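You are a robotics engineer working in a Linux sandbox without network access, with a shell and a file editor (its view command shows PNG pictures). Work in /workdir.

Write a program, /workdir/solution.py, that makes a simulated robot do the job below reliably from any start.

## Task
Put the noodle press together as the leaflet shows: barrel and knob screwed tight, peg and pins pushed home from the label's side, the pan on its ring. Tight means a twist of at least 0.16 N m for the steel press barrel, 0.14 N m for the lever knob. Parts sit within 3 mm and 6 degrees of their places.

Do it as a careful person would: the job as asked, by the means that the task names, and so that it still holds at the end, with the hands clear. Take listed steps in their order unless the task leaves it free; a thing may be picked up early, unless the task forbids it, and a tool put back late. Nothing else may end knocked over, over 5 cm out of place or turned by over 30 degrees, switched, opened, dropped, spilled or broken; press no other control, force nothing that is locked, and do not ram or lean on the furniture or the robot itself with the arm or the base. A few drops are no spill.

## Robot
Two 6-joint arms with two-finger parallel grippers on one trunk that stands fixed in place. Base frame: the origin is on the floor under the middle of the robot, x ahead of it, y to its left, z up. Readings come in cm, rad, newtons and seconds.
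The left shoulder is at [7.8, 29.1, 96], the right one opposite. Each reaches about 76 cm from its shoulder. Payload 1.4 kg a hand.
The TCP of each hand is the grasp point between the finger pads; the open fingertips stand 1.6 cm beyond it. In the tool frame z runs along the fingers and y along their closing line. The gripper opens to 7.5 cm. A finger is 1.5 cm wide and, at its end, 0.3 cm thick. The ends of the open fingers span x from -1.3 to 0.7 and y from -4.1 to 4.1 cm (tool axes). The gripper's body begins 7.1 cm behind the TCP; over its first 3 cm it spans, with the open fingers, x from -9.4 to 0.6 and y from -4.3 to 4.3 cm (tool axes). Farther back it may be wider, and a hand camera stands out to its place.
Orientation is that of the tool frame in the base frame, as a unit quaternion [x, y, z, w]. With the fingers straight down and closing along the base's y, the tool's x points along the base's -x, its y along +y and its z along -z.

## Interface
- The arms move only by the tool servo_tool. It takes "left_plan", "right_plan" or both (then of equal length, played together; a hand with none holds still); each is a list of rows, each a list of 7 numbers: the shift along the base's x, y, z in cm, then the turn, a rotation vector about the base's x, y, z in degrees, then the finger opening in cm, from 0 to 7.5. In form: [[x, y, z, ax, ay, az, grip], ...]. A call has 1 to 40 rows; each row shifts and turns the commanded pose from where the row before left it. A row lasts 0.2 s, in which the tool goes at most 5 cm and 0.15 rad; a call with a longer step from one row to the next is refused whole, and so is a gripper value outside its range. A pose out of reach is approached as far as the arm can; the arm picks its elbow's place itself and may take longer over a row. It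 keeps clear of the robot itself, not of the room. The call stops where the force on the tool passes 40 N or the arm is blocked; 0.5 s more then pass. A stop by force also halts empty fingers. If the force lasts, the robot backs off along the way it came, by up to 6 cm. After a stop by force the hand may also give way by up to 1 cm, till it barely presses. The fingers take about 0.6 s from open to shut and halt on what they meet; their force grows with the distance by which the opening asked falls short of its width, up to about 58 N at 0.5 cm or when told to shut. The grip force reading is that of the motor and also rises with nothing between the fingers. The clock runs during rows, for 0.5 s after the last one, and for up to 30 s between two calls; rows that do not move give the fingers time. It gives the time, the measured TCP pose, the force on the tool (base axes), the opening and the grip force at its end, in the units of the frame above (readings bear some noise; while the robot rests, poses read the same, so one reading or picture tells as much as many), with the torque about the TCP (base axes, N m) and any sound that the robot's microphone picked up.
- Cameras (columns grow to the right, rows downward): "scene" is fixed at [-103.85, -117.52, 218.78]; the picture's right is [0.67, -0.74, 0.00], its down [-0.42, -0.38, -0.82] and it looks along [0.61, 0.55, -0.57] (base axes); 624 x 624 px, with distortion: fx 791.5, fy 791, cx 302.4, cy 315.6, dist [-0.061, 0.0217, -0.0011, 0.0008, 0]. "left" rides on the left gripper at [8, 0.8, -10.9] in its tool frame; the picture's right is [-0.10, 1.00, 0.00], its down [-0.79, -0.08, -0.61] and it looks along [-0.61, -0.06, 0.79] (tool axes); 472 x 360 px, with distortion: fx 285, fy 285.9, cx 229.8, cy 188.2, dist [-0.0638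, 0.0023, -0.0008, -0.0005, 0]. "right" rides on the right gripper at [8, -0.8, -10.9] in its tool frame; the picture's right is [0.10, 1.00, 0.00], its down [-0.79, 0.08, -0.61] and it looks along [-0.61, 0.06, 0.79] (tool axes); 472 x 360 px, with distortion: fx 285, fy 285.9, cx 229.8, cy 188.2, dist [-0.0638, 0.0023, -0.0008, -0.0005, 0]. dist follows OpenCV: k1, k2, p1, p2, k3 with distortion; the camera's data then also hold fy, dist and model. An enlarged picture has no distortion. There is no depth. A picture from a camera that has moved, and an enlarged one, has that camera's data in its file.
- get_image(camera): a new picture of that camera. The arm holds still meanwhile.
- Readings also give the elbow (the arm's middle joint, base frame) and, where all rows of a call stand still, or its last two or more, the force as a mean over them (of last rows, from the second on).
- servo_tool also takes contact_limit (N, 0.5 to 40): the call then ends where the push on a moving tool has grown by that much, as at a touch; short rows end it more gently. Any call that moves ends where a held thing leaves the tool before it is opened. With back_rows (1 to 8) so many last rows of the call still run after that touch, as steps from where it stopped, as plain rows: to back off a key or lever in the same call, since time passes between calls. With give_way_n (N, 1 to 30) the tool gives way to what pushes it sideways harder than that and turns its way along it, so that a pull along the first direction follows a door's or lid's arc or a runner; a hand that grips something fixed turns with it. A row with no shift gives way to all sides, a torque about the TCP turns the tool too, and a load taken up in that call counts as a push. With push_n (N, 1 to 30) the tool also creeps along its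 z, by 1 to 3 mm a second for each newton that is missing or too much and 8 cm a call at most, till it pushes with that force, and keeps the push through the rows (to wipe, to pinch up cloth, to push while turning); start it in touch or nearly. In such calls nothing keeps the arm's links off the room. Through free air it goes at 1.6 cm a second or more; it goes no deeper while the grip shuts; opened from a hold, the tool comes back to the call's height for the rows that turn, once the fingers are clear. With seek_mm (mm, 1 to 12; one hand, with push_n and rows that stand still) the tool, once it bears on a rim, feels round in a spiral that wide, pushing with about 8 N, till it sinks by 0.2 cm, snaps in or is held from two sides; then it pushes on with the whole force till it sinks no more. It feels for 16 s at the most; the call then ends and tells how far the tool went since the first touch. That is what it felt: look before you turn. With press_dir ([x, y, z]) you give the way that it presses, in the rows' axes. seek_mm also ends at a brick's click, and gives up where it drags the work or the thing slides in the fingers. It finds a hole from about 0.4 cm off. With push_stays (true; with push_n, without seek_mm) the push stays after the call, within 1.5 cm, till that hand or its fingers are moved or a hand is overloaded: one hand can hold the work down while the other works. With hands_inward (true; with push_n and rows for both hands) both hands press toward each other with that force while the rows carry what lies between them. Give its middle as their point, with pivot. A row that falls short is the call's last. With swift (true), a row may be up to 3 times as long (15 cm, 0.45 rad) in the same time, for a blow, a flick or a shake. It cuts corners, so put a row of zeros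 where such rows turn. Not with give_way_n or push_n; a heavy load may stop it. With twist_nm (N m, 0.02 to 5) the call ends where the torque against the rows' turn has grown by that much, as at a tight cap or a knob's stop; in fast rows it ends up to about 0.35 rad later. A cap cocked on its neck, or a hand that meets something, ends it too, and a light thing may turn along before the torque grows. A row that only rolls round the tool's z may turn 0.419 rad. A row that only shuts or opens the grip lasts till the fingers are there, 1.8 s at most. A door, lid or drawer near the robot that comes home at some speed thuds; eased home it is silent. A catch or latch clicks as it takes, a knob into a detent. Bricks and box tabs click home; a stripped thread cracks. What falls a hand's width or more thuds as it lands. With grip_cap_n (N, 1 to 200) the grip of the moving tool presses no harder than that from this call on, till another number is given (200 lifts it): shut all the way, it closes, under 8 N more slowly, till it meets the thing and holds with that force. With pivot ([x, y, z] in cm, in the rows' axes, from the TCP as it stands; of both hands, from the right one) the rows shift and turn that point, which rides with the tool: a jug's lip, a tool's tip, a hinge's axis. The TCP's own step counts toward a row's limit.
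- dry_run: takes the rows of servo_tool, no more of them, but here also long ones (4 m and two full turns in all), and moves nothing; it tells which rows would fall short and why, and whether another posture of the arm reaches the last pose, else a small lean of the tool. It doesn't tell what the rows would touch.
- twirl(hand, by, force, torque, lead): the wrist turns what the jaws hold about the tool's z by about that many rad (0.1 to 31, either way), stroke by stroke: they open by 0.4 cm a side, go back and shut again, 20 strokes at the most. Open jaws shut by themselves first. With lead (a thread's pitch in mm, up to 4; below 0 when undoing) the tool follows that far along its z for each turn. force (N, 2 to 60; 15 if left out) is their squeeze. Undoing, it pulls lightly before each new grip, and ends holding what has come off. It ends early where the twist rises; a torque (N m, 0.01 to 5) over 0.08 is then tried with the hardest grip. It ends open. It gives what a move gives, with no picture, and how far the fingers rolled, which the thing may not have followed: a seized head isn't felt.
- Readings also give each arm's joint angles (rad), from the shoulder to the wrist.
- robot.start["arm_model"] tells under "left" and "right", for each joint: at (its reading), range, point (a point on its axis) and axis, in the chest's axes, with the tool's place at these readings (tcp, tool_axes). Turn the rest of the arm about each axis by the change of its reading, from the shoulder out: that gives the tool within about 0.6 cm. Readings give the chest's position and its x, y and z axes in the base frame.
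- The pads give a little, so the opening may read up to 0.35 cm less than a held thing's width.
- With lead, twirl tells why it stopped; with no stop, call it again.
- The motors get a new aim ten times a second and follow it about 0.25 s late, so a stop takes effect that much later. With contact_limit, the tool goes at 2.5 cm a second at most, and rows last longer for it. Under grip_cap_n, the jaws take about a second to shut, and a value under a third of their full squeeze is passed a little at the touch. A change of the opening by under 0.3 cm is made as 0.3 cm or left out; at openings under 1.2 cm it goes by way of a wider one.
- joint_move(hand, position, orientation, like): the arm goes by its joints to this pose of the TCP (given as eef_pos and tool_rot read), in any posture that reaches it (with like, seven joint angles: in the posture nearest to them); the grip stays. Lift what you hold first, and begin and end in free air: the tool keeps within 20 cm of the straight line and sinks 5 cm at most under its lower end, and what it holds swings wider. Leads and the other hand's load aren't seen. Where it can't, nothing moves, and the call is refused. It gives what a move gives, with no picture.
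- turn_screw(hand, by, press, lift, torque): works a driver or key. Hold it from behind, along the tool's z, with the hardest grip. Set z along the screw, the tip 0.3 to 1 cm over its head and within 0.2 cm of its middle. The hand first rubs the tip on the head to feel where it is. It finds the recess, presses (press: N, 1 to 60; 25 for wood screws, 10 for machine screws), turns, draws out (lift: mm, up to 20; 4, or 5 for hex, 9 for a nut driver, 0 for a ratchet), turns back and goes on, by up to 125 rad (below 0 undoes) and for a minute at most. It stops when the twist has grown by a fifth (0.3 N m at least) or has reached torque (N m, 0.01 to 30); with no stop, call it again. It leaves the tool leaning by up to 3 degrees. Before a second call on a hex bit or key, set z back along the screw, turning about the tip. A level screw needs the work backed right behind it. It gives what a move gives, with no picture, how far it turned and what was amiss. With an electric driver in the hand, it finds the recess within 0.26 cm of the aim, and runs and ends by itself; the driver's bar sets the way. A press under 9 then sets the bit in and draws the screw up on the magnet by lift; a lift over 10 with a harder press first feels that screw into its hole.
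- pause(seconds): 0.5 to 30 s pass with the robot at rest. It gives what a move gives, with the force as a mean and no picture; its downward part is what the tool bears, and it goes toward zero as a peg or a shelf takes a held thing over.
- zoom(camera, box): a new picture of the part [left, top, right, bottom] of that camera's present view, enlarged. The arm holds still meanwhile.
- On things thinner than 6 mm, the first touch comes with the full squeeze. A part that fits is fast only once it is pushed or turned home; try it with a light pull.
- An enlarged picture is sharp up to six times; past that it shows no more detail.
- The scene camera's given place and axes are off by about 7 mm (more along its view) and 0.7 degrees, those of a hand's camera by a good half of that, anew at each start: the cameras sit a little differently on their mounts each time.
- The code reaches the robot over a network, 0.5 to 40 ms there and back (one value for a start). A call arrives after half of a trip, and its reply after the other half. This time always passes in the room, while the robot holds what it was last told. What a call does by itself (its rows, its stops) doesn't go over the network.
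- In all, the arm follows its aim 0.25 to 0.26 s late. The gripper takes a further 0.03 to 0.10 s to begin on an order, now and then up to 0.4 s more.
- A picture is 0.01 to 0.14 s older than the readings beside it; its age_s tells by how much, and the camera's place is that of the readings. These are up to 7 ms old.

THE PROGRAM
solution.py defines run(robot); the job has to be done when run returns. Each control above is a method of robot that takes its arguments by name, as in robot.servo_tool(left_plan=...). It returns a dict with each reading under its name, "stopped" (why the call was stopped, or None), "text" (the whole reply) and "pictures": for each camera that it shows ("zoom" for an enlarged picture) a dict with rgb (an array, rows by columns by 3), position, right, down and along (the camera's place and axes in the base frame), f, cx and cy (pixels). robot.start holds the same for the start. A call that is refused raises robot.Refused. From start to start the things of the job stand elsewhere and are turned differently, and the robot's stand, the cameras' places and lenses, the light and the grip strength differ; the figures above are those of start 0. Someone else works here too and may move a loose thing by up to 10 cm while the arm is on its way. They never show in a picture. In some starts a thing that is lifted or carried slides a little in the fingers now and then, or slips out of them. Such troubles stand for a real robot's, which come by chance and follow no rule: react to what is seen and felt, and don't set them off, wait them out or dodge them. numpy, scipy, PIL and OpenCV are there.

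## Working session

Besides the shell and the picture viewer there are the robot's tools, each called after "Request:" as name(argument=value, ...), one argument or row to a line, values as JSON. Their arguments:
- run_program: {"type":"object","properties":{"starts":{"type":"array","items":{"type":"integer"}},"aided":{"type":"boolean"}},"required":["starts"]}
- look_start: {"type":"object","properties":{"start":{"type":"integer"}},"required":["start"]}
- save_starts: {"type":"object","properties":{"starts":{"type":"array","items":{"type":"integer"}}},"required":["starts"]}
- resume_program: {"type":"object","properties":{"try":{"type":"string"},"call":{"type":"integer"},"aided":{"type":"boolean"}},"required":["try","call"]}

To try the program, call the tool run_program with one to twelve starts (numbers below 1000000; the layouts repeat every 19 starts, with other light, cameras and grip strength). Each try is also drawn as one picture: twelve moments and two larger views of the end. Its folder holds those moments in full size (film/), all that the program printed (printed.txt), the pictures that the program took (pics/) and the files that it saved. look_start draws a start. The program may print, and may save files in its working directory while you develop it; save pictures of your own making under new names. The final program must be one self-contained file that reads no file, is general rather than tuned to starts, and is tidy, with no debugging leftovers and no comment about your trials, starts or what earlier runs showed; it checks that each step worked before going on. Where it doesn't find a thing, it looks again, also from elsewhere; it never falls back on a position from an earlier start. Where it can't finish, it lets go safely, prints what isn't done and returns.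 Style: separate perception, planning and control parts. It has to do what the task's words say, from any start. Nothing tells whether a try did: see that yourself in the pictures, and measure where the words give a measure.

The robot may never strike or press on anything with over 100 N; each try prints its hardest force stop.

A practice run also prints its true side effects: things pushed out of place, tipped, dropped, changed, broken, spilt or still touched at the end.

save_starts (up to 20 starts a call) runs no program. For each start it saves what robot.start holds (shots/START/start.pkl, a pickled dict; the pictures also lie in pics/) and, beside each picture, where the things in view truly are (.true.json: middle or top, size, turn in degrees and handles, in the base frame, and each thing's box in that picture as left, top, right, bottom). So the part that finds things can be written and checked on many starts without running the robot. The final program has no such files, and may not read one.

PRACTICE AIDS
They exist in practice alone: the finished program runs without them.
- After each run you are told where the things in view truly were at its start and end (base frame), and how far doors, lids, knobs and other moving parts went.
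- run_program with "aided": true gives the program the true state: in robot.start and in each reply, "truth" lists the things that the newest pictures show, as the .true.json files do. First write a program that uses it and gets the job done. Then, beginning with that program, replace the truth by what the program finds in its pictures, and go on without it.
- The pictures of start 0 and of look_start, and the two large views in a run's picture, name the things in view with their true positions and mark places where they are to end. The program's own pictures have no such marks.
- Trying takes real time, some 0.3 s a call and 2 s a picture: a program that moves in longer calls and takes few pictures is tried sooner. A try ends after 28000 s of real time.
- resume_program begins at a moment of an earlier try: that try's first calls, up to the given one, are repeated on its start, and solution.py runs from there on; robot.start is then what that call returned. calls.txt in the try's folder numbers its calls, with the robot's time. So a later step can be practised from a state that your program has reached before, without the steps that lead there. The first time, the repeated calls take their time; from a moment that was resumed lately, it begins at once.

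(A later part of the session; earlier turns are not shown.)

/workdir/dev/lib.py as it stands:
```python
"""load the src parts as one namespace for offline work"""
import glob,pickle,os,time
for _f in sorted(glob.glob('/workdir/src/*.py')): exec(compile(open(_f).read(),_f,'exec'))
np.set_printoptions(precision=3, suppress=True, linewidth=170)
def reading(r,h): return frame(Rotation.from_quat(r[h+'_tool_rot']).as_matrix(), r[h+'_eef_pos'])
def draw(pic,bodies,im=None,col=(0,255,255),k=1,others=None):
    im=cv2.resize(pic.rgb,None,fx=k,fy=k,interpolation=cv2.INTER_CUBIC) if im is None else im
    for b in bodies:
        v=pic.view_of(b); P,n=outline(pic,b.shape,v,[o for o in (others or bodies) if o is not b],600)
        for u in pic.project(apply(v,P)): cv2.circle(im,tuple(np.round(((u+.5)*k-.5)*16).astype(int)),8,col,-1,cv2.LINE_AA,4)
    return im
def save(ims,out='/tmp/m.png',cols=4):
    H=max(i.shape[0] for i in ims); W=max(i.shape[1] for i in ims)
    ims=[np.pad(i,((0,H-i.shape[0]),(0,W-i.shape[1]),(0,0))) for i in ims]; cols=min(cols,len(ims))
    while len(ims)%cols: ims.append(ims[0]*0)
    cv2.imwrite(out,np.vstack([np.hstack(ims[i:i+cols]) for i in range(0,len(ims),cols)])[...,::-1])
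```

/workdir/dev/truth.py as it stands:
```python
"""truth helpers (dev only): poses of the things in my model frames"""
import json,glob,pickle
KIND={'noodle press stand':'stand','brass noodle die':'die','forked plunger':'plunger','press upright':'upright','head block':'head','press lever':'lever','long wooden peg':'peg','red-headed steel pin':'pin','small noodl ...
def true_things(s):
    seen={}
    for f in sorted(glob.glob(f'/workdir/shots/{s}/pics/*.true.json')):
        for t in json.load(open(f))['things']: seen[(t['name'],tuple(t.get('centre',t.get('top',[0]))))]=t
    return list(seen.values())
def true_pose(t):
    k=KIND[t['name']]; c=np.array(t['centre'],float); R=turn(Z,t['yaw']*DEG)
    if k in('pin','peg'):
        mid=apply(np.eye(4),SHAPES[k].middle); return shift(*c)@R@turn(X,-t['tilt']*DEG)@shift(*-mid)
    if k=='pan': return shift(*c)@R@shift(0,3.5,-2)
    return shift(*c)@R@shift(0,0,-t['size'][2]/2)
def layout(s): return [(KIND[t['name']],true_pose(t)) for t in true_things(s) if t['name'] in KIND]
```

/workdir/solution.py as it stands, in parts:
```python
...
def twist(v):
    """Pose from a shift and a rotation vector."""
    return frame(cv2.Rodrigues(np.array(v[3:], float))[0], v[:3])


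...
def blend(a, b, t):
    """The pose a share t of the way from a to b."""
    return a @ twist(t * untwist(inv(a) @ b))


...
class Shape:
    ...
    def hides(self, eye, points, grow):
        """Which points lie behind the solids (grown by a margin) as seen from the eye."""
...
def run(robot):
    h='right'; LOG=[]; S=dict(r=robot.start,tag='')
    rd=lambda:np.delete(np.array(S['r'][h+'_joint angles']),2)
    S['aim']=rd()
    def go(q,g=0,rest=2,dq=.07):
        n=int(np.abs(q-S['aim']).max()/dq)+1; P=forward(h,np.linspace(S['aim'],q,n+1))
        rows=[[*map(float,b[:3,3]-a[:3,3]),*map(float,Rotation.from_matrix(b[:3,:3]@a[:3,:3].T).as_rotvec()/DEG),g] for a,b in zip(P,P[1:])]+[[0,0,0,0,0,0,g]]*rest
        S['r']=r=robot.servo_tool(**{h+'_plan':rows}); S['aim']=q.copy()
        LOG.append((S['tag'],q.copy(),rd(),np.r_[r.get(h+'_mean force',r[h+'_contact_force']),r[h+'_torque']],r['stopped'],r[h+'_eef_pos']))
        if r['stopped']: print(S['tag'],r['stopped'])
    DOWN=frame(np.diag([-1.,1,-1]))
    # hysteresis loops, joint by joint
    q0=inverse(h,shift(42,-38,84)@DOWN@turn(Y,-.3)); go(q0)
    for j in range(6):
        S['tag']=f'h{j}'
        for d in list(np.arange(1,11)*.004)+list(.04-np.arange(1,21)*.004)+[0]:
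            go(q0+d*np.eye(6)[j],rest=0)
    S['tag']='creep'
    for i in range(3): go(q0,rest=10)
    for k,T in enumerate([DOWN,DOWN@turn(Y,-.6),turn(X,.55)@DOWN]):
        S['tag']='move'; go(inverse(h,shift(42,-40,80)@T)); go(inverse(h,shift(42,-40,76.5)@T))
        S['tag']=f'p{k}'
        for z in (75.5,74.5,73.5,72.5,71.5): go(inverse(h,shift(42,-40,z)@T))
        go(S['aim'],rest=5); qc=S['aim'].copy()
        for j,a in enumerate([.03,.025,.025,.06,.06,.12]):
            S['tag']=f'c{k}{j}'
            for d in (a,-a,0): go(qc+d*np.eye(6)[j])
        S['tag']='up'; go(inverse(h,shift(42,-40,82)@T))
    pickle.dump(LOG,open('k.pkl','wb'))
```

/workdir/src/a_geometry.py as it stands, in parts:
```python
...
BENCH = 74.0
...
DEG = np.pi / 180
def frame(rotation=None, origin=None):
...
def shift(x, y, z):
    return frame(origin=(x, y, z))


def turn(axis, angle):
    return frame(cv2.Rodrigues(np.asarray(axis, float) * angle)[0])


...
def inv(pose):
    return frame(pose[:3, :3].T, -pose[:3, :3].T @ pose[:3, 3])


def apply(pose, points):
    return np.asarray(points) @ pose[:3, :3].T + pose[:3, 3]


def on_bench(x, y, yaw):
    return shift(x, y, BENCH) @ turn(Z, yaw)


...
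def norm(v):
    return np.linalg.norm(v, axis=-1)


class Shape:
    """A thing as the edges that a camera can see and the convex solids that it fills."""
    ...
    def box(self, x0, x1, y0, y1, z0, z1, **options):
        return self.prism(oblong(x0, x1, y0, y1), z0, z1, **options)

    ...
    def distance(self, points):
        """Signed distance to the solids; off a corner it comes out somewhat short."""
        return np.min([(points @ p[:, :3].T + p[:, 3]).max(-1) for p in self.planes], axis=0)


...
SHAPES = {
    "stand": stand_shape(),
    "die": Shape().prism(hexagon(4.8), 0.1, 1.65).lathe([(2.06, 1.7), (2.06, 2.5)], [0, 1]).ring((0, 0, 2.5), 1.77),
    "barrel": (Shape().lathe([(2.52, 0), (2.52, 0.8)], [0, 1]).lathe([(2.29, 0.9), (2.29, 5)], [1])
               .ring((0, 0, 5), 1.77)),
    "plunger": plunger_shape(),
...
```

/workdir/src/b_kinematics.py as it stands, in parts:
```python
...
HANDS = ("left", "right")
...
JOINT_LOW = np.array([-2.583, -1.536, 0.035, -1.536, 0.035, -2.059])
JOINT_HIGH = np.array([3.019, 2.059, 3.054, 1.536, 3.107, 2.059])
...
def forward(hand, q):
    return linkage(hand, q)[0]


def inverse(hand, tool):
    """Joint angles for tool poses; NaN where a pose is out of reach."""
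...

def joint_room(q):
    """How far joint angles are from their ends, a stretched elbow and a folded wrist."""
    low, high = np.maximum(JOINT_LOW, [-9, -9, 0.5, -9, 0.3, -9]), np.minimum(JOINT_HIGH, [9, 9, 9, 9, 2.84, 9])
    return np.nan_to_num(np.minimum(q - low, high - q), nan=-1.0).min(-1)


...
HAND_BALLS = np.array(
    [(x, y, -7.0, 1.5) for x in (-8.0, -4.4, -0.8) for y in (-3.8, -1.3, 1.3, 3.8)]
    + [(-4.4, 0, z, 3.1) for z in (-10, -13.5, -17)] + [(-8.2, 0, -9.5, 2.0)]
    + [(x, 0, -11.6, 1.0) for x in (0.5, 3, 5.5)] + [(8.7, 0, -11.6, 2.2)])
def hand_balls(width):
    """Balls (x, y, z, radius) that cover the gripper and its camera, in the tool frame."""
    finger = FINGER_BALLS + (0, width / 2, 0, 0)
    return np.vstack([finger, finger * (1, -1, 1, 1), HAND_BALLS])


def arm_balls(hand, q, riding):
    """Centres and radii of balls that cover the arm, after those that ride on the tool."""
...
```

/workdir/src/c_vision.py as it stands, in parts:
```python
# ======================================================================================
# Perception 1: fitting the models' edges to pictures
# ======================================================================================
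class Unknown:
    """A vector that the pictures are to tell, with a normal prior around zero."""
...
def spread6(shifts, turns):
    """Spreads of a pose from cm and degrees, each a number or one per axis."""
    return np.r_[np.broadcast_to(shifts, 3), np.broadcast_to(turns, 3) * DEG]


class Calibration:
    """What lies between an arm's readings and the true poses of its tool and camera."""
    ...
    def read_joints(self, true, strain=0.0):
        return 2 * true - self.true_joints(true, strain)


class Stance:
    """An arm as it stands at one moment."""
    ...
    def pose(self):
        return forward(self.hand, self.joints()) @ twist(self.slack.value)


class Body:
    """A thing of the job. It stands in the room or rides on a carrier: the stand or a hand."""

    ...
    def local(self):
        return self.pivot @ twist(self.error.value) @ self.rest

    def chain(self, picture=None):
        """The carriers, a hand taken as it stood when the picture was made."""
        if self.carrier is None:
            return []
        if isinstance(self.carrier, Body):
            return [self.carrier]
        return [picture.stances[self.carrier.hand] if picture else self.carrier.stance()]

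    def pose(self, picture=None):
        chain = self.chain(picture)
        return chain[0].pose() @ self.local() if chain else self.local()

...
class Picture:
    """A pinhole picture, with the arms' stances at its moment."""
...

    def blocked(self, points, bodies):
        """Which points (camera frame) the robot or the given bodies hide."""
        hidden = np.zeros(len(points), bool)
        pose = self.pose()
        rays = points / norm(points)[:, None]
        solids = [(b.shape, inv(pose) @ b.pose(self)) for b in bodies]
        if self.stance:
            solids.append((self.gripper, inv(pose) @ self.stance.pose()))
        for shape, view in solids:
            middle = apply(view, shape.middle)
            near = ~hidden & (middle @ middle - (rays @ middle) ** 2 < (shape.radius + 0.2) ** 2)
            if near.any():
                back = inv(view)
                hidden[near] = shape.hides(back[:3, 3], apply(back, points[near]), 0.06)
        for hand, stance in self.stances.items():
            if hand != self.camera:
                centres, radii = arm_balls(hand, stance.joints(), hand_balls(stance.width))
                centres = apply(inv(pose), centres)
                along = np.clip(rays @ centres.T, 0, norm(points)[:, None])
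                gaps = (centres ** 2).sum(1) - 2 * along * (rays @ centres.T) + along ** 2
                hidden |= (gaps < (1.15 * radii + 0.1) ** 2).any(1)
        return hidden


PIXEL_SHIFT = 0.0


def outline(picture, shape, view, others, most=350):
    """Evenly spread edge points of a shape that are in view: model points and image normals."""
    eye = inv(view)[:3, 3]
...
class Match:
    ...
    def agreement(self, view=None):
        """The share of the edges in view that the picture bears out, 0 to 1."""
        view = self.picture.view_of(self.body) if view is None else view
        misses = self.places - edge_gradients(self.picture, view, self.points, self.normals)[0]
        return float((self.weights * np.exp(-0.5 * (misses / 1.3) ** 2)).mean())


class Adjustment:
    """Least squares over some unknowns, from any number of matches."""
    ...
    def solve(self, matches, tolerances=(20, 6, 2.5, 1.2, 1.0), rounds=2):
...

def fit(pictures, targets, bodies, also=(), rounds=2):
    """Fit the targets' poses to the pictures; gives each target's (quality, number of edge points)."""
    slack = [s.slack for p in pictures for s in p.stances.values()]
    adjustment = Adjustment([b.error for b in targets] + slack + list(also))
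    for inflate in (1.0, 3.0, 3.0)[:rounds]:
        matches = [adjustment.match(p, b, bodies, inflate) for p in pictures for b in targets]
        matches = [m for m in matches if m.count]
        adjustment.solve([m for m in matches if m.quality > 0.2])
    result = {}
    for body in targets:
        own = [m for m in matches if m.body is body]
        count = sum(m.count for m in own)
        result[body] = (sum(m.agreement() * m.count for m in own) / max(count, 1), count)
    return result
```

```bash
cd /workdir
cat > src/e_plan.py <<'E'


# ======================================================================================
# Planning 1: clearance and paths
# ======================================================================================

TRUNK = (Shape().box(-13, 13, -41, 41, 86, 96, edges=False).box(-8, 6, -6, 6, 60, 150, edges=False)
         .box(-9, 12, -13, 13, 142, 162, edges=False))
FINE, FREE = 0.1, 2.0
ROOM = 0.07


class Stuck(Exception):
    """A step that did not work out."""


class Space:
    """The clearance of one arm, and of what it carries, from everything else."""

    def __init__(self, arm, solids, other, width, load=None):
        self.hand, self.offsets, self.other = arm.hand, arm.calibration.offsets.value, other
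        self.solids = [(shape, inv(pose), apply(pose, shape.middle), pad) for shape, pose, pad in solids]
        self.riding = hand_balls(width)
        self.riding[-len(HAND_BALLS):, 3] += 0.4
        self.outer = len(self.riding) - 2
        if load is not None:
            self.riding = np.vstack([self.riding, np.c_[load, np.zeros(len(load))]])

    def joints(self, tools):
        return inverse(self.hand, tools)

    def room(self, q):
        return joint_room(q - self.offsets)

    def gaps(self, q, bench=True):
        """The least gap for each set of joint angles; gaps over 4 cm count as 4."""
        flat = np.reshape(q, (-1, 6))
        gaps = [self._gaps(flat[i:i + 400], bench) for i in range(0, len(flat), 400)]
        return np.concatenate(gaps + [np.zeros(0)]).reshape(np.shape(q)[:-1])

    def _gaps(self, q, bench):
        centres, radii = arm_balls(self.hand, q, self.riding)
        riders = len(self.riding)
        own = norm(centres[:, self.outer:riders, None] - centres[:, None, riders + 3:]) - radii[riders + 3:]
        least = np.minimum((own - radii[self.outer:riders, None]).min((1, 2)) + 1.0, 4.0)
        centres, radii = centres[:, :-2], radii[:-2] + 0.8 * (np.arange(len(radii) - 2) >= riders)
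        gaps = centres[..., 2] - radii - BENCH if bench else np.full(centres.shape[:2], 4.0)
        squares = (centres ** 2).sum(-1)
        for shape, back, middle, pad in self.solids:
            near = squares - 2 * centres @ middle + middle @ middle < (shape.radius + radii + pad + 4) ** 2
            if near.any():
                found = shape.distance(apply(back, centres[near])) - radii[np.nonzero(near)[1]] - pad
                gaps[near] = np.minimum(gaps[near], found)
        if self.other is not None:
            balls, sizes = self.other
            apart = np.sqrt(np.maximum(squares[..., None] - 2 * centres @ balls.T + (balls ** 2).sum(1), 0))
            gaps = np.minimum(gaps, (apart - sizes).min(-1) - radii - 0.6)
        return np.minimum(gaps.min(1), least)


def straight(a, b, step=0.035):
    return np.linspace(a, b, 2 + int(np.abs(b - a).max() / step))


def find_path(space, start, goal, margin=FREE, tries=500):
    """Corner points of a free path in joint space: two trees grow till they meet."""
    ends = np.array([start, goal])
    end_gaps, end_room = space.gaps(ends) - 0.15, np.minimum(space.room(ends), 0.03) - 1e-6

    def free_part(a, b):
        q = straight(a, b)
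        away = np.abs(q[:, None] - ends).max(-1)
        need = np.minimum((end_gaps + 7 * np.maximum(away - 0.04, 0)).min(1), margin)
        bad = (space.gaps(q) < need) | (space.room(q) < end_room.min())
        return q[:bad.argmax()] if bad.any() else q

    def is_free(a, b):
        return len(free_part(a, b)) == len(straight(a, b))

    if is_free(start, goal):
        return [start, goal]
    random = np.random.default_rng(1)
    trees = [[[start]], [[goal]]]
    for i in range(tries):
        target = ends[i % 2] + random.uniform(-0.2, 0.7) * (ends[1 - i % 2] - ends[i % 2])
        target = target + (0, -0.2, -0.1, 0.1, 0, 0) + random.normal(size=6) * (0.15 + 0.1 * (i // 2 % 7))
        target = np.clip(target, JOINT_LOW + 0.15, JOINT_HIGH - 0.15)
        for tree in trees[::1 - 2 * (i % 2)]:
            branch = min(tree, key=lambda b: norm(b[-1] - target))
            part = free_part(branch[-1], target)
            if len(part) < 3:
                break
            target = part[-1]
            tree.append(branch + [target])
        if norm(trees[0][-1][-1] - trees[1][-1][-1]) < 1e-9:
            path = trees[0][-1] + trees[1][-1][-2::-1]
            for _ in range(2):
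                dense = [start] + [q for a, b in zip(path, path[1:]) for q in np.linspace(a, b, 4)[1:]]
                path, at = [start], 0
                while at < len(dense) - 1:
                    at = next((k for k in range(len(dense) - 1, at + 1, -1) if is_free(dense[at], dense[k])), at + 1)
                    path.append(dense[at])
            return path
    raise Stuck("no free path for the %s arm" % space.hand)


def moved(tools, vectors):
    """Poses shifted in the base frame."""
    tools = tools.copy()
    tools[..., :3, 3] += vectors
    return tools


def backed(tools, distance):
    return moved(tools, -distance * tools[..., :3, 2])


def way_costs(space, ways, bench=True):
    """Costs of ways (n x k tool poses); infinite where one is out of reach or not clear."""
    q = space.joints(ways)
    room = space.room(q).min(1)
    good = (room > ROOM) & (np.abs(np.diff(np.nan_to_num(q), axis=1)).max((1, 2), initial=0) < 0.9)
    costs = np.full(len(ways), np.inf)
    gaps = space.gaps(q[good], False).min(1, initial=4.0)
    if bench:
        lowest = (hand_balls(2.0)[:, :3] @ ways[good][..., 2, :3, None])[..., 0] - hand_balls(2.0)[:, 3]
        sides = np.abs(ways[good][..., 2, 1:2]) * (space.riding[0, 1] - hand_balls(2.0)[0, 1])
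        gaps[((lowest - sides).min(2) + ways[good][..., 2, 3]).min(1, initial=np.inf) < BENCH + FINE] = 0
    costs[good] = np.where(gaps > FINE, 0.5 / (np.maximum(gaps, 0) + 0.4) + 0.15 / np.minimum(room[good], 0.4), np.inf)
    return costs


# ======================================================================================
# Planning 2: grasps, and the ways of the parts into the press (in the stand's frame)
# ======================================================================================

def around(count):
    return [np.array([np.cos(a), np.sin(a), 0.0]) for a in np.arange(count) * np.pi / count]


def rim_holds():
    return [(5.05 * side * u + 3.2 * Z, u, 0.3, 9.0, 3.0) for u in around(6) for side in (1, -1)]


# Holds: the point between the pads, the closing line, the width there, how far the fingers
# may reach below that point, and a cost.
HOLDS = {
    "stand": [((-9.5, 0, 17.0), Y, 1.8, 9.0, 0.0), ((-9.72, 0, 16.6), X, 3.55, 9.0, 0.3)],
    "die": [((0, 0, z), u, 4.8, dip, cost) for u in around(6)[1::2] for z, dip, cost in ((1.4, 0.4, 0.5), (0.9, 0.6, 0.0))],
    "barrel": [((0, 0, 3.5), u, 4.58, 9.0, 0.0) for u in around(12)],
    "plunger": [((0, 0, 9.0), Y, 3.5, 9.0, 0.0)] + [((0, 0, z), u, 3.5, 9.0, 0.5) for u in around(8) for z in (4.0, 6.0)],
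    "upright": [((0, 0, 16.0), Y, 1.6, 0.9, 0.3), ((0, 0, 14.0), Y, 1.6, 9.0, 0.0), ((0, 0, 10.0), Y, 1.6, 9.0, 0.2),
                ((0, 0, 13.6), X, 4.0, 9.0, 0.3), ((0, 0, 10.0), X, 4.0, 9.0, 0.5)],
    "lever": [((x, 0, 1.4), Y, 1.8, 1.0, cost) for x, cost in ((-1.2, 0.0), (-3.3, 0.2), (-5.0, 0.7), (4.0, 1.0))],
    "head": [((0, 0, 1.0), X, 4.2, 0.7, 0.0)] + [((0, y, 1.0), X, 4.2, 0.7, 0.6) for y in (-2.0, 2.0)],
    "knob": [((0, 0, 2.4), u, 3.2, 9.0, 0.0) for u in around(12)],
    "pan": [((0, y, 3.3), X, 1.4, 1.0, cost) for y, cost in ((-7.0, 0.0), (-8.5, 0.3), (-10.0, 0.8))] + rim_holds(),
    "pin": [((0, -1.0, 0), X, 1.6, 0.55, 0.0)],
    "peg": [((0, -0.9, 0), X, 1.6, 0.55, 0.0)],
}


class Grasps:
    """All grasps of a kind of part: tool poses in its frame, widths, openings and costs."""

    def __init__(self, kind, down=-Z, step=10):
        found = []
        for (point, closing, width, dip, cost), tilt, side in itertools.product(
                HOLDS[kind], np.arange(-180, 180, step) * DEG, (1, -1)):
            z = turn(closing, tilt)[:3, :3] @ -Z
            axes = np.array([np.cross(side * closing, z), side * closing, z]).T
            low = down @ axes
            if low[2] > -0.1 and abs(low[1]) < 0.2:
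                middle, corner = np.array([0, 0, 0.4]), np.array([0.8 * np.clip(3 * low[0], -1, 1), 0, 1.6])
                excess = 0.8 * abs(low[0]) + 1.2 * low[2] - dip
                contact = middle + (corner - middle) * max(excess, 0) / max((corner - middle) @ low, 0.1)
                found.append((frame(axes, point - axes @ contact), width, cost + 0.5 * (1 - low[2])))
        poses, widths, costs = (np.array(a) for a in zip(*found))
        clear = np.ones(len(poses), bool)
        for width in set(widths):
            balls = hand_balls(width)[-len(HAND_BALLS) if width < 1 else 0:]
            for back in (0, 1.5, 3):
                centres = balls[:, :3] - back * Z
                centres = centres @ np.swapaxes(poses[:, :3, :3], 1, 2) + poses[:, None, :3, 3]
                clear &= (widths != width) | ((SHAPES[kind].distance(centres) - balls[:, 3]).min(1) > -0.2)
        self.poses, self.widths, self.costs = poses[clear], widths[clear], costs[clear]


def opening(width):
    return min(width + 2.2, 7.5)


def turns(axis, count):
    return np.array([turn(axis, 2 * np.pi * i / count) for i in range(count)])


SYMMETRY = {"die": turns(Z, 6), "barrel": turns(Z, 24), "knob": turns(Z, 24), "plunger": turns(Z, 2),
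            "upright": turns(Z, 2), "head": turns(Z, 2), "pin": turns(Y, 12), "peg": turns(Y, 12),
            "lever": turns(Z, 1), "pan": turns(Z, 1)}


class Step:
    """A part's way into the press: it waits at the first pose and ends at the last."""

    def __init__(self, name, kind, seat, entry, guides=()):
        self.name, self.kind, self.guides = name, kind, guides
        self.seat = shift(*seat)
        self.entry = np.array(entry, float)
        self.inward = -self.entry / norm(self.entry)
        self.way = np.array([moved(self.seat, share * self.entry - extra * self.inward)
                             for share, extra in ((1, 2.2), (1, 0), (0.5, 0), (0, 0))])


STEPS = [
    Step("die", "die", (4, 0, 10.6), (0, 0, 0.8)),
    Step("barrel", "barrel", (4, 0, 12.9), (0, 0, 0.2), ["die"]),
    Step("plunger", "plunger", (4, 0, 10.9), (0, 0, 6.4), ["barrel"]),
    Step("first upright", "upright", (-9.5, 1.8, 8.4), (0, 0, 3.0)),
    Step("second upright", "upright", (-9.5, -1.8, 8.4), (0, 0, 3.0)),
    Step("peg", "peg", (-9.5, -4.0, 9.9), (0, -8.55, 0)),
    Step("lever", "lever", (3.25, 0, 18.4), (0, 0, 7.0), ["first upright", "second upright", "plunger"]),
    Step("pivot pin", "pin", (-9.5, -2.6, 19.7), (0, -5.6, 0), ["second upright"]),
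    Step("fork pin", "pin", (4.0, -1.75, 19.7), (0, -5.6, 0), ["plunger"]),
    Step("head block", "head", (-9.5, 0, 23.4), (0, 0, 2.0), ["first upright", "second upright"]),
    Step("knob", "knob", (15.7, 0, 20.8), (0, 0, 0.2), ["lever"]),
    Step("pan", "pan", (4, 0, 1.4), (0, -11.0, 0)),
]
E
cat > /tmp/canon.py <<'E'
exec(open('/workdir/dev/lib.py').read())
class A: 
    def __init__(s,h): s.hand=h; s.calibration=Calibration(h)
arms={h:A(h) for h in HANDS}
t=time.time(); GR={k:Grasps(k) for k in HOLDS}; print({k:len(g.poses) for k,g in GR.items()},time.time()-t)
# keep the grasps that work on the bench
for k,g in GR.items():
    b=hand_balls(3); z0=.8 if k in('pin','peg') else 0
    ok=((b[:,:3]@g.poses[:,2,:3].T)-b[:,3:]+g.poses[:,2,3]+z0).min(0)>.1
    if k=='pan': ok&=g.widths>1
    g.poses,g.widths,g.costs=g.poses[ok],g.widths[ok],g.costs[ok]
def evaluate(S,verbose=False):
    solids=[(TRUNK,np.eye(4),0),(SHAPES['stand'],S,0)]; out=[]
    for st in STEPS:
        g=GR[st.kind]; sym=SYMMETRY[st.kind]
        if st.kind in('barrel','knob'): sym=sym[:1]
        G=(sym[:,None]@g.poses[None]).reshape(-1,4,4); W=np.tile(g.widths,len(sym)); C=np.tile(g.costs,len(sym))
        if st.kind in('barrel','knob'): k=G[:,2,2]<-.999; G,W,C=G[k],W[k],C[k]
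        ways=(S@st.way)[None]@G[:,None]; ways=np.concatenate([ways,backed(ways[:,-1:],3.5)],1); res=[]
        for h in HANDS:
            c=np.full(len(G),np.inf)
            for w in set(W): c[W==w]=way_costs(Space(arms[h],solids,None,w+.6),ways[W==w])
            c+=C; n=np.isfinite(c).sum(); res.append((n,c.min()))
            if verbose and n:
                i=c.argmin(); tl=np.degrees(np.arccos(-ways[np.isfinite(c),0,2,2])).round(); print(st.name,h,n,round(c[i],2),'z',G[i][:3,2],'x',G[i][:3,0],G[i][:3,3],'tilts',sorted(set(tl.astype(int).tolist())))
        out.append(res); solids.append((SHAPES[st.kind],S@st.seat,0))
    return np.array(out)
if __name__=='__main__':
  for yaw in (-60,-90,-110,-135,-160,180,160):
    best=[]
    for x in (34,38,42,46):
        for y in (8,14,20,26,32):
            S=on_bench(x,y,yaw*DEG)
            if apply(S,SHAPES['stand'].hulls[0])[:,0].min()<25: continue
            o=evaluate(S); best.append((o[:,:,1].min(1).sum(),x,y,o))
    best.sort(key=lambda b:b[0])
    for c,x,y,o in best[:4]: print(yaw,x,y,round(c,1),' '.join('%d/%d'%(a[0,0],a[1,0]) for a in o))
E
time python3 /tmp/canon.py
```

```text
{'stand': 67, 'die': 228, 'barrel': 456, 'plunger': 360, 'upright': 174, 'lever': 76, 'head': 114, 'knob': 456, 'pan': 493, 'pin': 38, 'peg': 33} 0.3470144271850586
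-60 42 8 inf 126/54 3/0 4/0 70/18 56/20 0/0 5/0 1/0 1/0 36/8 0/0 1/0
-60 42 14 inf 150/30 9/0 6/0 62/12 48/14 0/0 5/0 0/0 0/0 28/0 0/0 2/0
-60 42 20 inf 156/18 16/0 6/0 72/10 46/2 0/0 6/0 0/0 0/0 30/0 0/0 2/0
-60 42 26 inf 150/6 16/0 6/0 66/0 42/0 0/0 6/0 0/0 0/0 30/0 0/0 2/0
-90 34 8 inf 150/156 16/6 6/14 70/2 34/2 0/0 6/7 0/0 0/0 30/0 0/0 0/0
-90 34 14 inf 156/72 16/0 10/12 42/0 12/0 0/0 6/5 0/0 0/0 30/0 0/0 0/0
-90 34 20 inf 162/36 16/0 14/10 24/0 12/0 0/0 3/2 0/0 0/1 30/0 0/0 0/0
-90 34 26 inf 168/24 17/0 10/8 36/0 12/0 0/0 1/1 0/0 0/2 30/0 1/0 0/0
-110 38 8 inf 126/138 16/2 6/14 26/2 26/2 0/0 0/6 0/2 0/3 26/0 0/0 0/0
-110 38 14 inf 144/84 16/0 2/12 26/0 26/0 0/0 0/4 0/1 0/4 26/0 0/0 0/0
-110 38 20 inf 150/30 16/0 0/10 40/0 36/0 0/0 0/2 0/0 0/4 28/0 0/0 0/0
-110 38 26 inf 162/18 16/0 0/8 54/0 42/0 0/0 0/1 0/0 0/2 26/0 6/0 0/0
-135 42 8 inf 150/138 12/0 0/12 38/0 38/0 0/0 0/5 0/1 0/4 20/0 0/0 0/0
-135 42 14 inf 156/72 16/0 8/10 46/0 42/0 0/0 2/3 0/1 0/4 22/0 0/0 0/0
-135 42 20 inf 180/30 16/0 22/8 38/0 32/0 0/0 9/2 0/0 0/2 20/0 4/0 2/0
-135 42 26 inf 180/6 16/0 22/6 34/0 28/0 0/0 12/1 0/0 0/0 18/0 12/0 7/0
-160 42 26 15.6 192/6 17/0 16/0 44/0 36/0 1/0 9/0 2/0 4/0 4/0 17/0 6/0
-160 42 8 inf 162/60 16/0 22/12 30/0 26/0 0/0 9/5 0/1 0/3 12/0 1/0 8/0
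-160 42 14 inf 180/36 16/0 12/10 30/0 42/0 0/0 11/2 0/0 0/1 16/0 9/0 13/0
-160 42 20 inf 192/24 16/0 14/6 50/0 42/0 0/0 9/1 2/0 0/0 18/0 16/0 9/0
180 42 8 inf 186/102 16/0 14/8 34/12 28/8 0/0 9/2 2/0 0/1 0/0 9/0 11/0
180 42 14 inf 192/48 16/0 16/4 32/10 24/8 1/0 9/0 2/0 4/0 0/0 16/0 7/0
180 42 20 inf 186/12 16/0 14/0 22/8 6/6 1/0 9/0 2/0 5/0 0/0 15/0 5/0
180 42 26 inf 198/6 16/0 14/0 12/0 6/0 1/0 9/0 2/0 7/0 0/0 12/0 3/0
160 42 8 14.2 168/84 16/0 14/2 8/20 4/10 1/0 9/0 2/0 6/0 0/6 16/0 4/0
160 42 14 15.8 186/30 16/0 14/0 10/18 6/8 1/0 9/0 2/0 7/0 0/2 16/0 2/0
160 42 20 inf 198/18 16/0 14/0 12/14 6/8 1/0 9/0 2/0 8/0 0/0 14/0 0/0
160 42 26 inf 192/6 17/0 14/0 12/10 6/6 1/0 9/0 2/0 8/0 0/0 14/0 0/0
real	0m19.390s
user	0m33.276s
sys	0m0.092s
```

```bash
cd /workdir && python3 - <<'E'
import re
p='src/b_kinematics.py'; s=open(p).read()
s=s.replace('''def joint_room(q):''','''def jacobian(hand, q, point=np.zeros(3)):
    """How a point on the tool shifts (cm) and the tool turns for each joint, in base axes."""
    tools = forward(hand, q + 1e-6 * np.eye(7, 6, -1))
    places, spins = tools[:, :3] @ np.r_[point, 1], tools[1:, :3, :3] @ tools[0, :3, :3].T
    return np.vstack([(places[1:] - places[0]).T, spins[:, 2, 1], spins[:, 0, 2], spins[:, 1, 0]]) * 1e6


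def pose_error(tool, target, point=np.zeros(3)):
    """The shift of a point on the tool and the turn that lead to the target, in base axes."""
    spin = Rotation.from_matrix(target[:3, :3] @ tool[:3, :3].T).as_rotvec()
    return np.r_[apply(target, point) - apply(tool, point), spin]


def joint_room(q):''')
open(p,'w').write(s)
p='src/c_vision.py'; s=open(p).read()
a=s.index('    def blocked(self'); b=s.index('PIXEL_SHIFT = 0.0')
s=s[:a]+'''    def blocked(self, points, bodies):
        """Which points (camera frame) the robot or the given bodies hide."""
        pose = self.pose()
        solids = [(b.shape, b.pose(self)) for b in bodies]
        if self.stance:
            solids.append((self.gripper, self.stance.pose()))
        balls = [s.balls() for hand, s in self.stances.items() if hand != self.camera]
        return hidden_from(pose[:3, 3], apply(pose, points), solids, balls)


def hidden_from(eye, points, solids, balls):
    """Which points lie behind posed shapes or behind sets of balls."""
    hidden = np.zeros(len(points), bool)
    ranges = norm(points - eye)
    rays = (points - eye) / ranges[:, None]
    for shape, pose in solids:
        middle = apply(pose, shape.middle) - eye
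        near = ~hidden & (middle @ middle - (rays @ middle) ** 2 < (shape.radius + 0.2) ** 2)
        if near.any():
            back = inv(pose)
            hidden[near] = shape.hides(apply(back, eye), apply(back, points[near]), 0.06)
    for centres, radii in balls:
        ahead = rays @ (centres - eye).T
        along = np.clip(ahead, 0, ranges[:, None])
        hidden |= (((centres - eye) ** 2).sum(1) - 2 * along * ahead + along ** 2 < (1.15 * radii + 0.1) ** 2).any(1)
    return hidden


'''+s[b:]
s=s.replace('''        return forward(self.hand, self.joints()) @ twist(self.slack.value)
''','''        return forward(self.hand, self.joints()) @ twist(self.slack.value)

    def balls(self):
        return arm_balls(self.hand, self.joints(), hand_balls(self.width))
''')
s=s.replace('''        return [picture.stances[self.carrier.hand] if picture else self.carrier.stance()]''','''        return [picture.stances[self.carrier.hand] if picture else self.carrier.stance]''')
a=s.index('def fit(pictures')
s=s[:a]+'''def fit(pictures, targets, bodies, also=(), rounds=2):
    """Fit the targets' poses to the pictures; gives each target's (quality, number of edge points)."""
    adjustment = Adjustment([b.error for b in targets] + list(also))
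    matches = []
    for body, picture in itertools.product(targets, pictures):
        match = adjustment.match(picture, body, bodies, 1.5 if matches else 1.0)
        if match.quality > 0.25:
            matches.append(match)
            adjustment.solve(matches, rounds=1)
    for _ in range(rounds - 1):
        matches = [adjustment.match(p, b, bodies, 3.0) for p in pictures for b in targets]
        matches = [m for m in matches if m.count]
        adjustment.solve([m for m in matches if m.quality > 0.2])
    result = {}
    for body in targets:
        own = [m for m in matches if m.body is body]
        count = sum(m.count for m in own)
        result[body] = (sum(m.agreement() * m.count for m in own) / max(count, 1), count)
    return result
'''
open(p,'w').write(s)
E
cat > src/f_control.py <<'E'


# ======================================================================================
# Control
# ======================================================================================

STIFFNESS = np.array([80.0, 80.0, 80.0, 10.0, 10.0, 10.0])
DEAD_BAND = np.array([0.006, 0.020, 0.014, 0.016, 0.016, 0.011])
JOINT_SETS = np.array(list(itertools.product((0.0, 1.0), repeat=6)))[1:]


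class Arm:
    """One arm's state. Each joint trails its aim by a bias and, either way, by its friction."""

    def __init__(self, hand, reply):
        self.hand, self.calibration = hand, Calibration(hand)
        self.bias, self.friction, self.heading = np.zeros(6), DEAD_BAND.copy(), np.zeros(6)
        self.grip, self.held, self.weight, self.aim = 7.5, None, 0.0, None
        self.tool_read = self.read = self.width = self.stance = None
        self.note(reply)

    def note(self, reply):
        hand = self.hand
        tool = frame(Rotation.from_quat(reply[hand + "_tool_rot"]).as_matrix(), reply[hand + "_eef_pos"])
        self.width, self.torque = reply[hand + "_grip_width"], np.array(reply[hand + "_torque"])
        self.force = np.array(reply.get(hand + "_mean force", reply[hand + "_contact_force"]))
        read, trust = np.delete(reply[hand + "_joint angles"], 2), np.repeat([0.07, 1.0], 3)
        slopes = jacobian(hand, read) * trust[:, None]
        miss = pose_error(forward(hand, read), tool) * trust
        self.read, self.tool_read = read + np.linalg.solve(slopes.T @ slopes + 0.7 * np.eye(6), slopes.T @ miss), tool
        if self.aim is None:
            self.aim = self.read.copy()
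        self.stance = Stance(self.calibration, self.read, self.strain(), self.width)

    def strain(self):
        return np.clip(2 * (self.aim - self.read - self.bias) / self.friction, -1, 1)

    def joints(self):
        return self.stance.joints()

    def tool(self):
        return forward(self.hand, self.joints())

    def yield_to(self, q, force, torque=np.zeros(3), point=np.zeros(3)):
        """How far the aims have to lead for the tool to exert a force (N) and torque (N m)."""
        return jacobian(self.hand, q, point).T @ np.r_[np.asarray(force) / 100, torque] / STIFFNESS

    def lead(self, q):
        """What the aims need beyond friction to keep the arm at q with its load."""
        if self.held is None:
            return self.bias
        middle = apply(self.held.local(), self.held.shape.middle)
        return self.bias + self.yield_to(q, self.weight * Z, point=middle)

    def aims_along(self, path):
        """Aims for a row of true joint angles; a joint that need not move keeps its aim."""
        aims, aim, reached = [], self.aim, self.joints()
        self.heading = np.zeros(6)
        for i, q in enumerate(path):
            ahead = path[min(i + 2, len(path) - 1)] - reached
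            moves = (np.abs(ahead) > 0.0012) | (self.heading * (q - reached) > 0)
            self.heading = np.where(moves, np.sign(np.where(np.abs(q - reached) > 0.002, q - reached, ahead)), self.heading)
            wanted = self.calibration.read_joints(q, self.heading) + self.lead(q) + self.friction * self.heading
            aim, reached = np.where(moves, wanted, aim), np.where(moves, q, reached)
            aims.append(aim)
        return np.array(aims)

    def learn(self, before):
        """After a move through free air, correct bias and friction by how far the joints trail."""
        trail = self.aim - self.read - self.lead(self.joints()) - self.friction * self.heading
        stuck = np.abs(self.read - before) < 0.0015
        trail = np.clip(trail + 0.002 * stuck * self.heading, -0.02, 0.02) * np.abs(self.heading)
        self.bias = np.clip(self.bias + 0.45 * trail, -3 * DEAD_BAND, 3 * DEAD_BAND)
        self.friction = np.clip(self.friction + 0.15 * trail * self.heading, 0.4 * DEAD_BAND, 2 * DEAD_BAND)

    def rest_aim(self):
        return self.read + self.lead(self.joints())


def rows_between(a, b, grip):
    step = pose_error(a, b)
    count = int(max(norm(step[:3]) / 4.8, norm(step[3:]) / 0.145)) + 1
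    return [[*map(float, step[:3] / count), *map(float, step[3:] / count / DEG), float(grip)]] * count


def paced(hand, corners, speed):
    """Joint angles for each row along a path that slows down at its corners."""
    path = []
    for a, b in zip(corners, corners[1:]):
        tools = forward(hand, np.linspace(a, b, 9))
        steps = np.array([pose_error(s, t) for s, t in zip(tools, tools[1:])])
        rows = max(8 * norm(steps[:, :3]).max() / 4.0, 8 * norm(steps[:, 3:]).max() / 0.125, np.abs(b - a).max() / 0.12)
        count = int(rows / speed + 2.5)
        pace = np.minimum(np.minimum(np.arange(count), np.arange(count)[::-1]) + 1, 3)
        path += list(a + np.outer(np.cumsum(pace) / pace.sum(), b - a))
    return np.array(path)


class Rig:
    """The robot: both arms and the cameras."""

    def __init__(self, robot):
        self.robot = robot
        self.arms = {hand: Arm(hand, robot.start) for hand in HANDS}
        self.scene_mount = Unknown(spread6((0.8, 0.8, 1.5), 0.8))

    def other(self, arm):
        return self.arms[HANDS[1 - HANDS.index(arm.hand)]]

    def note(self, reply):
        for arm in self.arms.values():
            arm.note(reply)

    def as_picture(self, data, camera):
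        stances = {hand: arm.stance for hand, arm in self.arms.items()}
        if camera == "scene":
            return Picture(data, camera, stances, self.scene_mount)
        arm = self.arms[camera]
        return Picture(data, camera, stances, arm.calibration.mount, forward(camera, arm.read))

    def picture(self, camera, box=None):
        if box is None:
            reply, name = self.robot.get_image(camera=camera), camera
        else:
            reply, name = self.robot.zoom(camera=camera, box=[int(v) for v in box]), "zoom"
        return self.as_picture(reply["pictures"][name], camera)

    def play(self, aims, rest=0):
        """Send rows of joint aims to one arm or both. A stop raises Stuck."""
        plans = {}
        for arm, joints in aims.items():
            joints = np.clip(np.vstack([arm.aim, joints]), JOINT_LOW + 0.005, JOINT_HIGH - 0.005)
            tools, arm.aim = forward(arm.hand, joints), joints[-1]
            plans[arm] = [row for a, b in zip(tools, tools[1:]) for row in rows_between(a, b, arm.grip)]
        length = max(len(rows) for rows in plans.values()) + rest
        for arm, rows in plans.items():
            rows += [[0.0] * 6 + [float(arm.grip)]] * (length - len(rows))
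        for i in range(0, length, 40):
            reply = self.robot.servo_tool(**{arm.hand + "_plan": rows[i:i + 40] for arm, rows in plans.items()})
            self.note(reply)
            if reply["stopped"]:
                for arm in plans:
                    arm.aim = arm.read.copy()
                raise Stuck(str(reply["stopped"]))

    def follow(self, paths, free=True):
        """Move along rows of true joint angles; free says that nothing is being touched."""
        before = {arm: arm.read for arm in paths}
        self.play({arm: arm.aims_along(path) for arm, path in paths.items()}, rest=int(free))
        for arm in paths if free else ():
            arm.learn(before[arm])

    def travel(self, arm, corners):
        self.follow({arm: paced(arm.hand, corners, 0.75 if arm.held else 1.0)})

    def line(self, arm, targets, pace=1.2):
        """True joint angles along straight lines of the tool, at most pace cm a row."""
        tools = [arm.tool()]
        for target in targets:
            step = pose_error(tools[-1], target)
            count = int(max(norm(step[:3]), 15 * norm(step[3:])) / pace + 1.5)
            t = np.arange(1, count + 1) / count
            tools += [blend(tools[-1], target, share) for share in 0.6 * t + 0.2 * (1 - np.cos(np.pi * t))]
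        path = inverse(arm.hand, np.array(tools[1:]))
        if np.isnan(path).any():
            raise Stuck("out of the %s arm's reach" % arm.hand)
        return path

    def glide(self, arm, *targets, pace=1.2, free=True):
        self.follow({arm: self.line(arm, targets, pace)}, free)

    def settle(self, arm, target, point=np.zeros(3), within=0.1, angle=1.0, axis=Z, along=0.15, tries=8):
        """Bring a point on the tool to its target by nudging the joints that help most."""
        scale = np.eye(6) / np.repeat([within, angle * DEG], 3)
        scale[:3, :3] += np.outer(axis, axis) * (1 / along - 1 / within)
        for attempt in range(tries + 1):
            miss = scale @ pose_error(arm.tool(), target, point)
            if norm(miss) < 1 + 0.07 * attempt or attempt == tries:
                return norm(miss)
            slopes = scale @ jacobian(arm.hand, arm.joints(), point) * JOINT_SETS[:, None]
            steps = np.linalg.pinv(slopes) @ miss
            jerks = (0.0025 + 0.0015 * (steps * arm.strain() <= 0)) * JOINT_SETS
            expected = norm(miss - (slopes @ steps[..., None])[..., 0]) ** 2 + ((slopes * jerks[:, None]) ** 2).sum((1, 2))
            expected += 3 * (np.abs(steps) < 0.0015).sum(1, where=JOINT_SETS > 0)
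            goal = arm.joints() + steps[expected.argmin()]
            self.follow({arm: np.linspace(arm.joints(), goal, 2 + int(np.abs(steps[expected.argmin()]).max() / 0.03))[1:]})

    def set_grip(self, arm, width):
        arm.grip = width
        self.play({arm: [arm.aim]})
        if width > 0 and abs(arm.width - width) > 0.4:
            self.play({arm: [arm.aim]}, rest=2)

    def relax(self, *arms):
        """Take the aims back to where the arms are, so that they press on nothing."""
        self.play({arm: np.linspace(arm.aim, arm.rest_aim(), 3 + int(np.abs(arm.aim - arm.read).max() / 0.05))[1:]
                   for arm in arms})
E
cat > dev/build.py <<'E'
"""python3 dev/build.py [dev files...] : concatenates src (+ dev extras) into solution.py"""
import glob,sys
src=''.join(open(f).read() for f in sorted(glob.glob('/workdir/src/*.py')))
for f in sys.argv[1:]: src+='\n\n'+(open(f).read() if f.endswith('.py') else f)
open('/workdir/solution.py','w').write(src); compile(src,'solution.py','exec'); print(len(src.split('\n')),'lines')
E
cat > dev/exp_settle.py <<'E'
np.set_printoptions(precision=2, suppress=True, linewidth=170)
def run(robot):
    rig=Rig(robot); arm=rig.arms['right']; rng=np.random.default_rng(0)
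    DOWN=frame(np.diag([-1.,1,-1])); N=[0]; play=rig.play
    def counted(*a,**k): N[0]+=1; return play(*a,**k)
    rig.play=counted; out=[]
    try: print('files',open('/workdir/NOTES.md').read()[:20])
    except Exception as e: print('nofile',e)
    for i in range(12):
        T=shift(rng.uniform(25,40),rng.uniform(-45,-35),rng.uniform(94,97))@turn(Z,rng.uniform(-1,1))@DOWN@turn(Y,rng.uniform(-.5,0)); q=inverse('right',moved(T,2*Z))
        if joint_room(q)<.1: continue
        p=np.array([0,0,[2,14][i%2]]); e=lambda U:pose_error(arm.tool(),U,p)[:3]*10
        rig.travel(arm,[arm.joints(),q]); a=e(moved(T,2*Z))
        rig.glide(arm,T,pace=.6); b=e(T); n=N[0]
        rig.settle(arm,T,p,within=.07); c=e(T); n=N[0]-n
        U=moved(arm.tool(),-.5*Z); rig.glide(arm,U,pace=.25); d=e(U)
        U=moved(arm.tool(),-.5*Z); rig.glide(arm,U,pace=.25); d2=e(U)
        print(p[2],'travel',a.round(1),'glide',b.round(1),'settle',n,c.round(1),'down',d.round(1),d2.round(1))
    print(arm.bias*1000,arm.friction*1000)
E
python3 dev/build.py dev/exp_settle.py
```

```text
1188 lines
```

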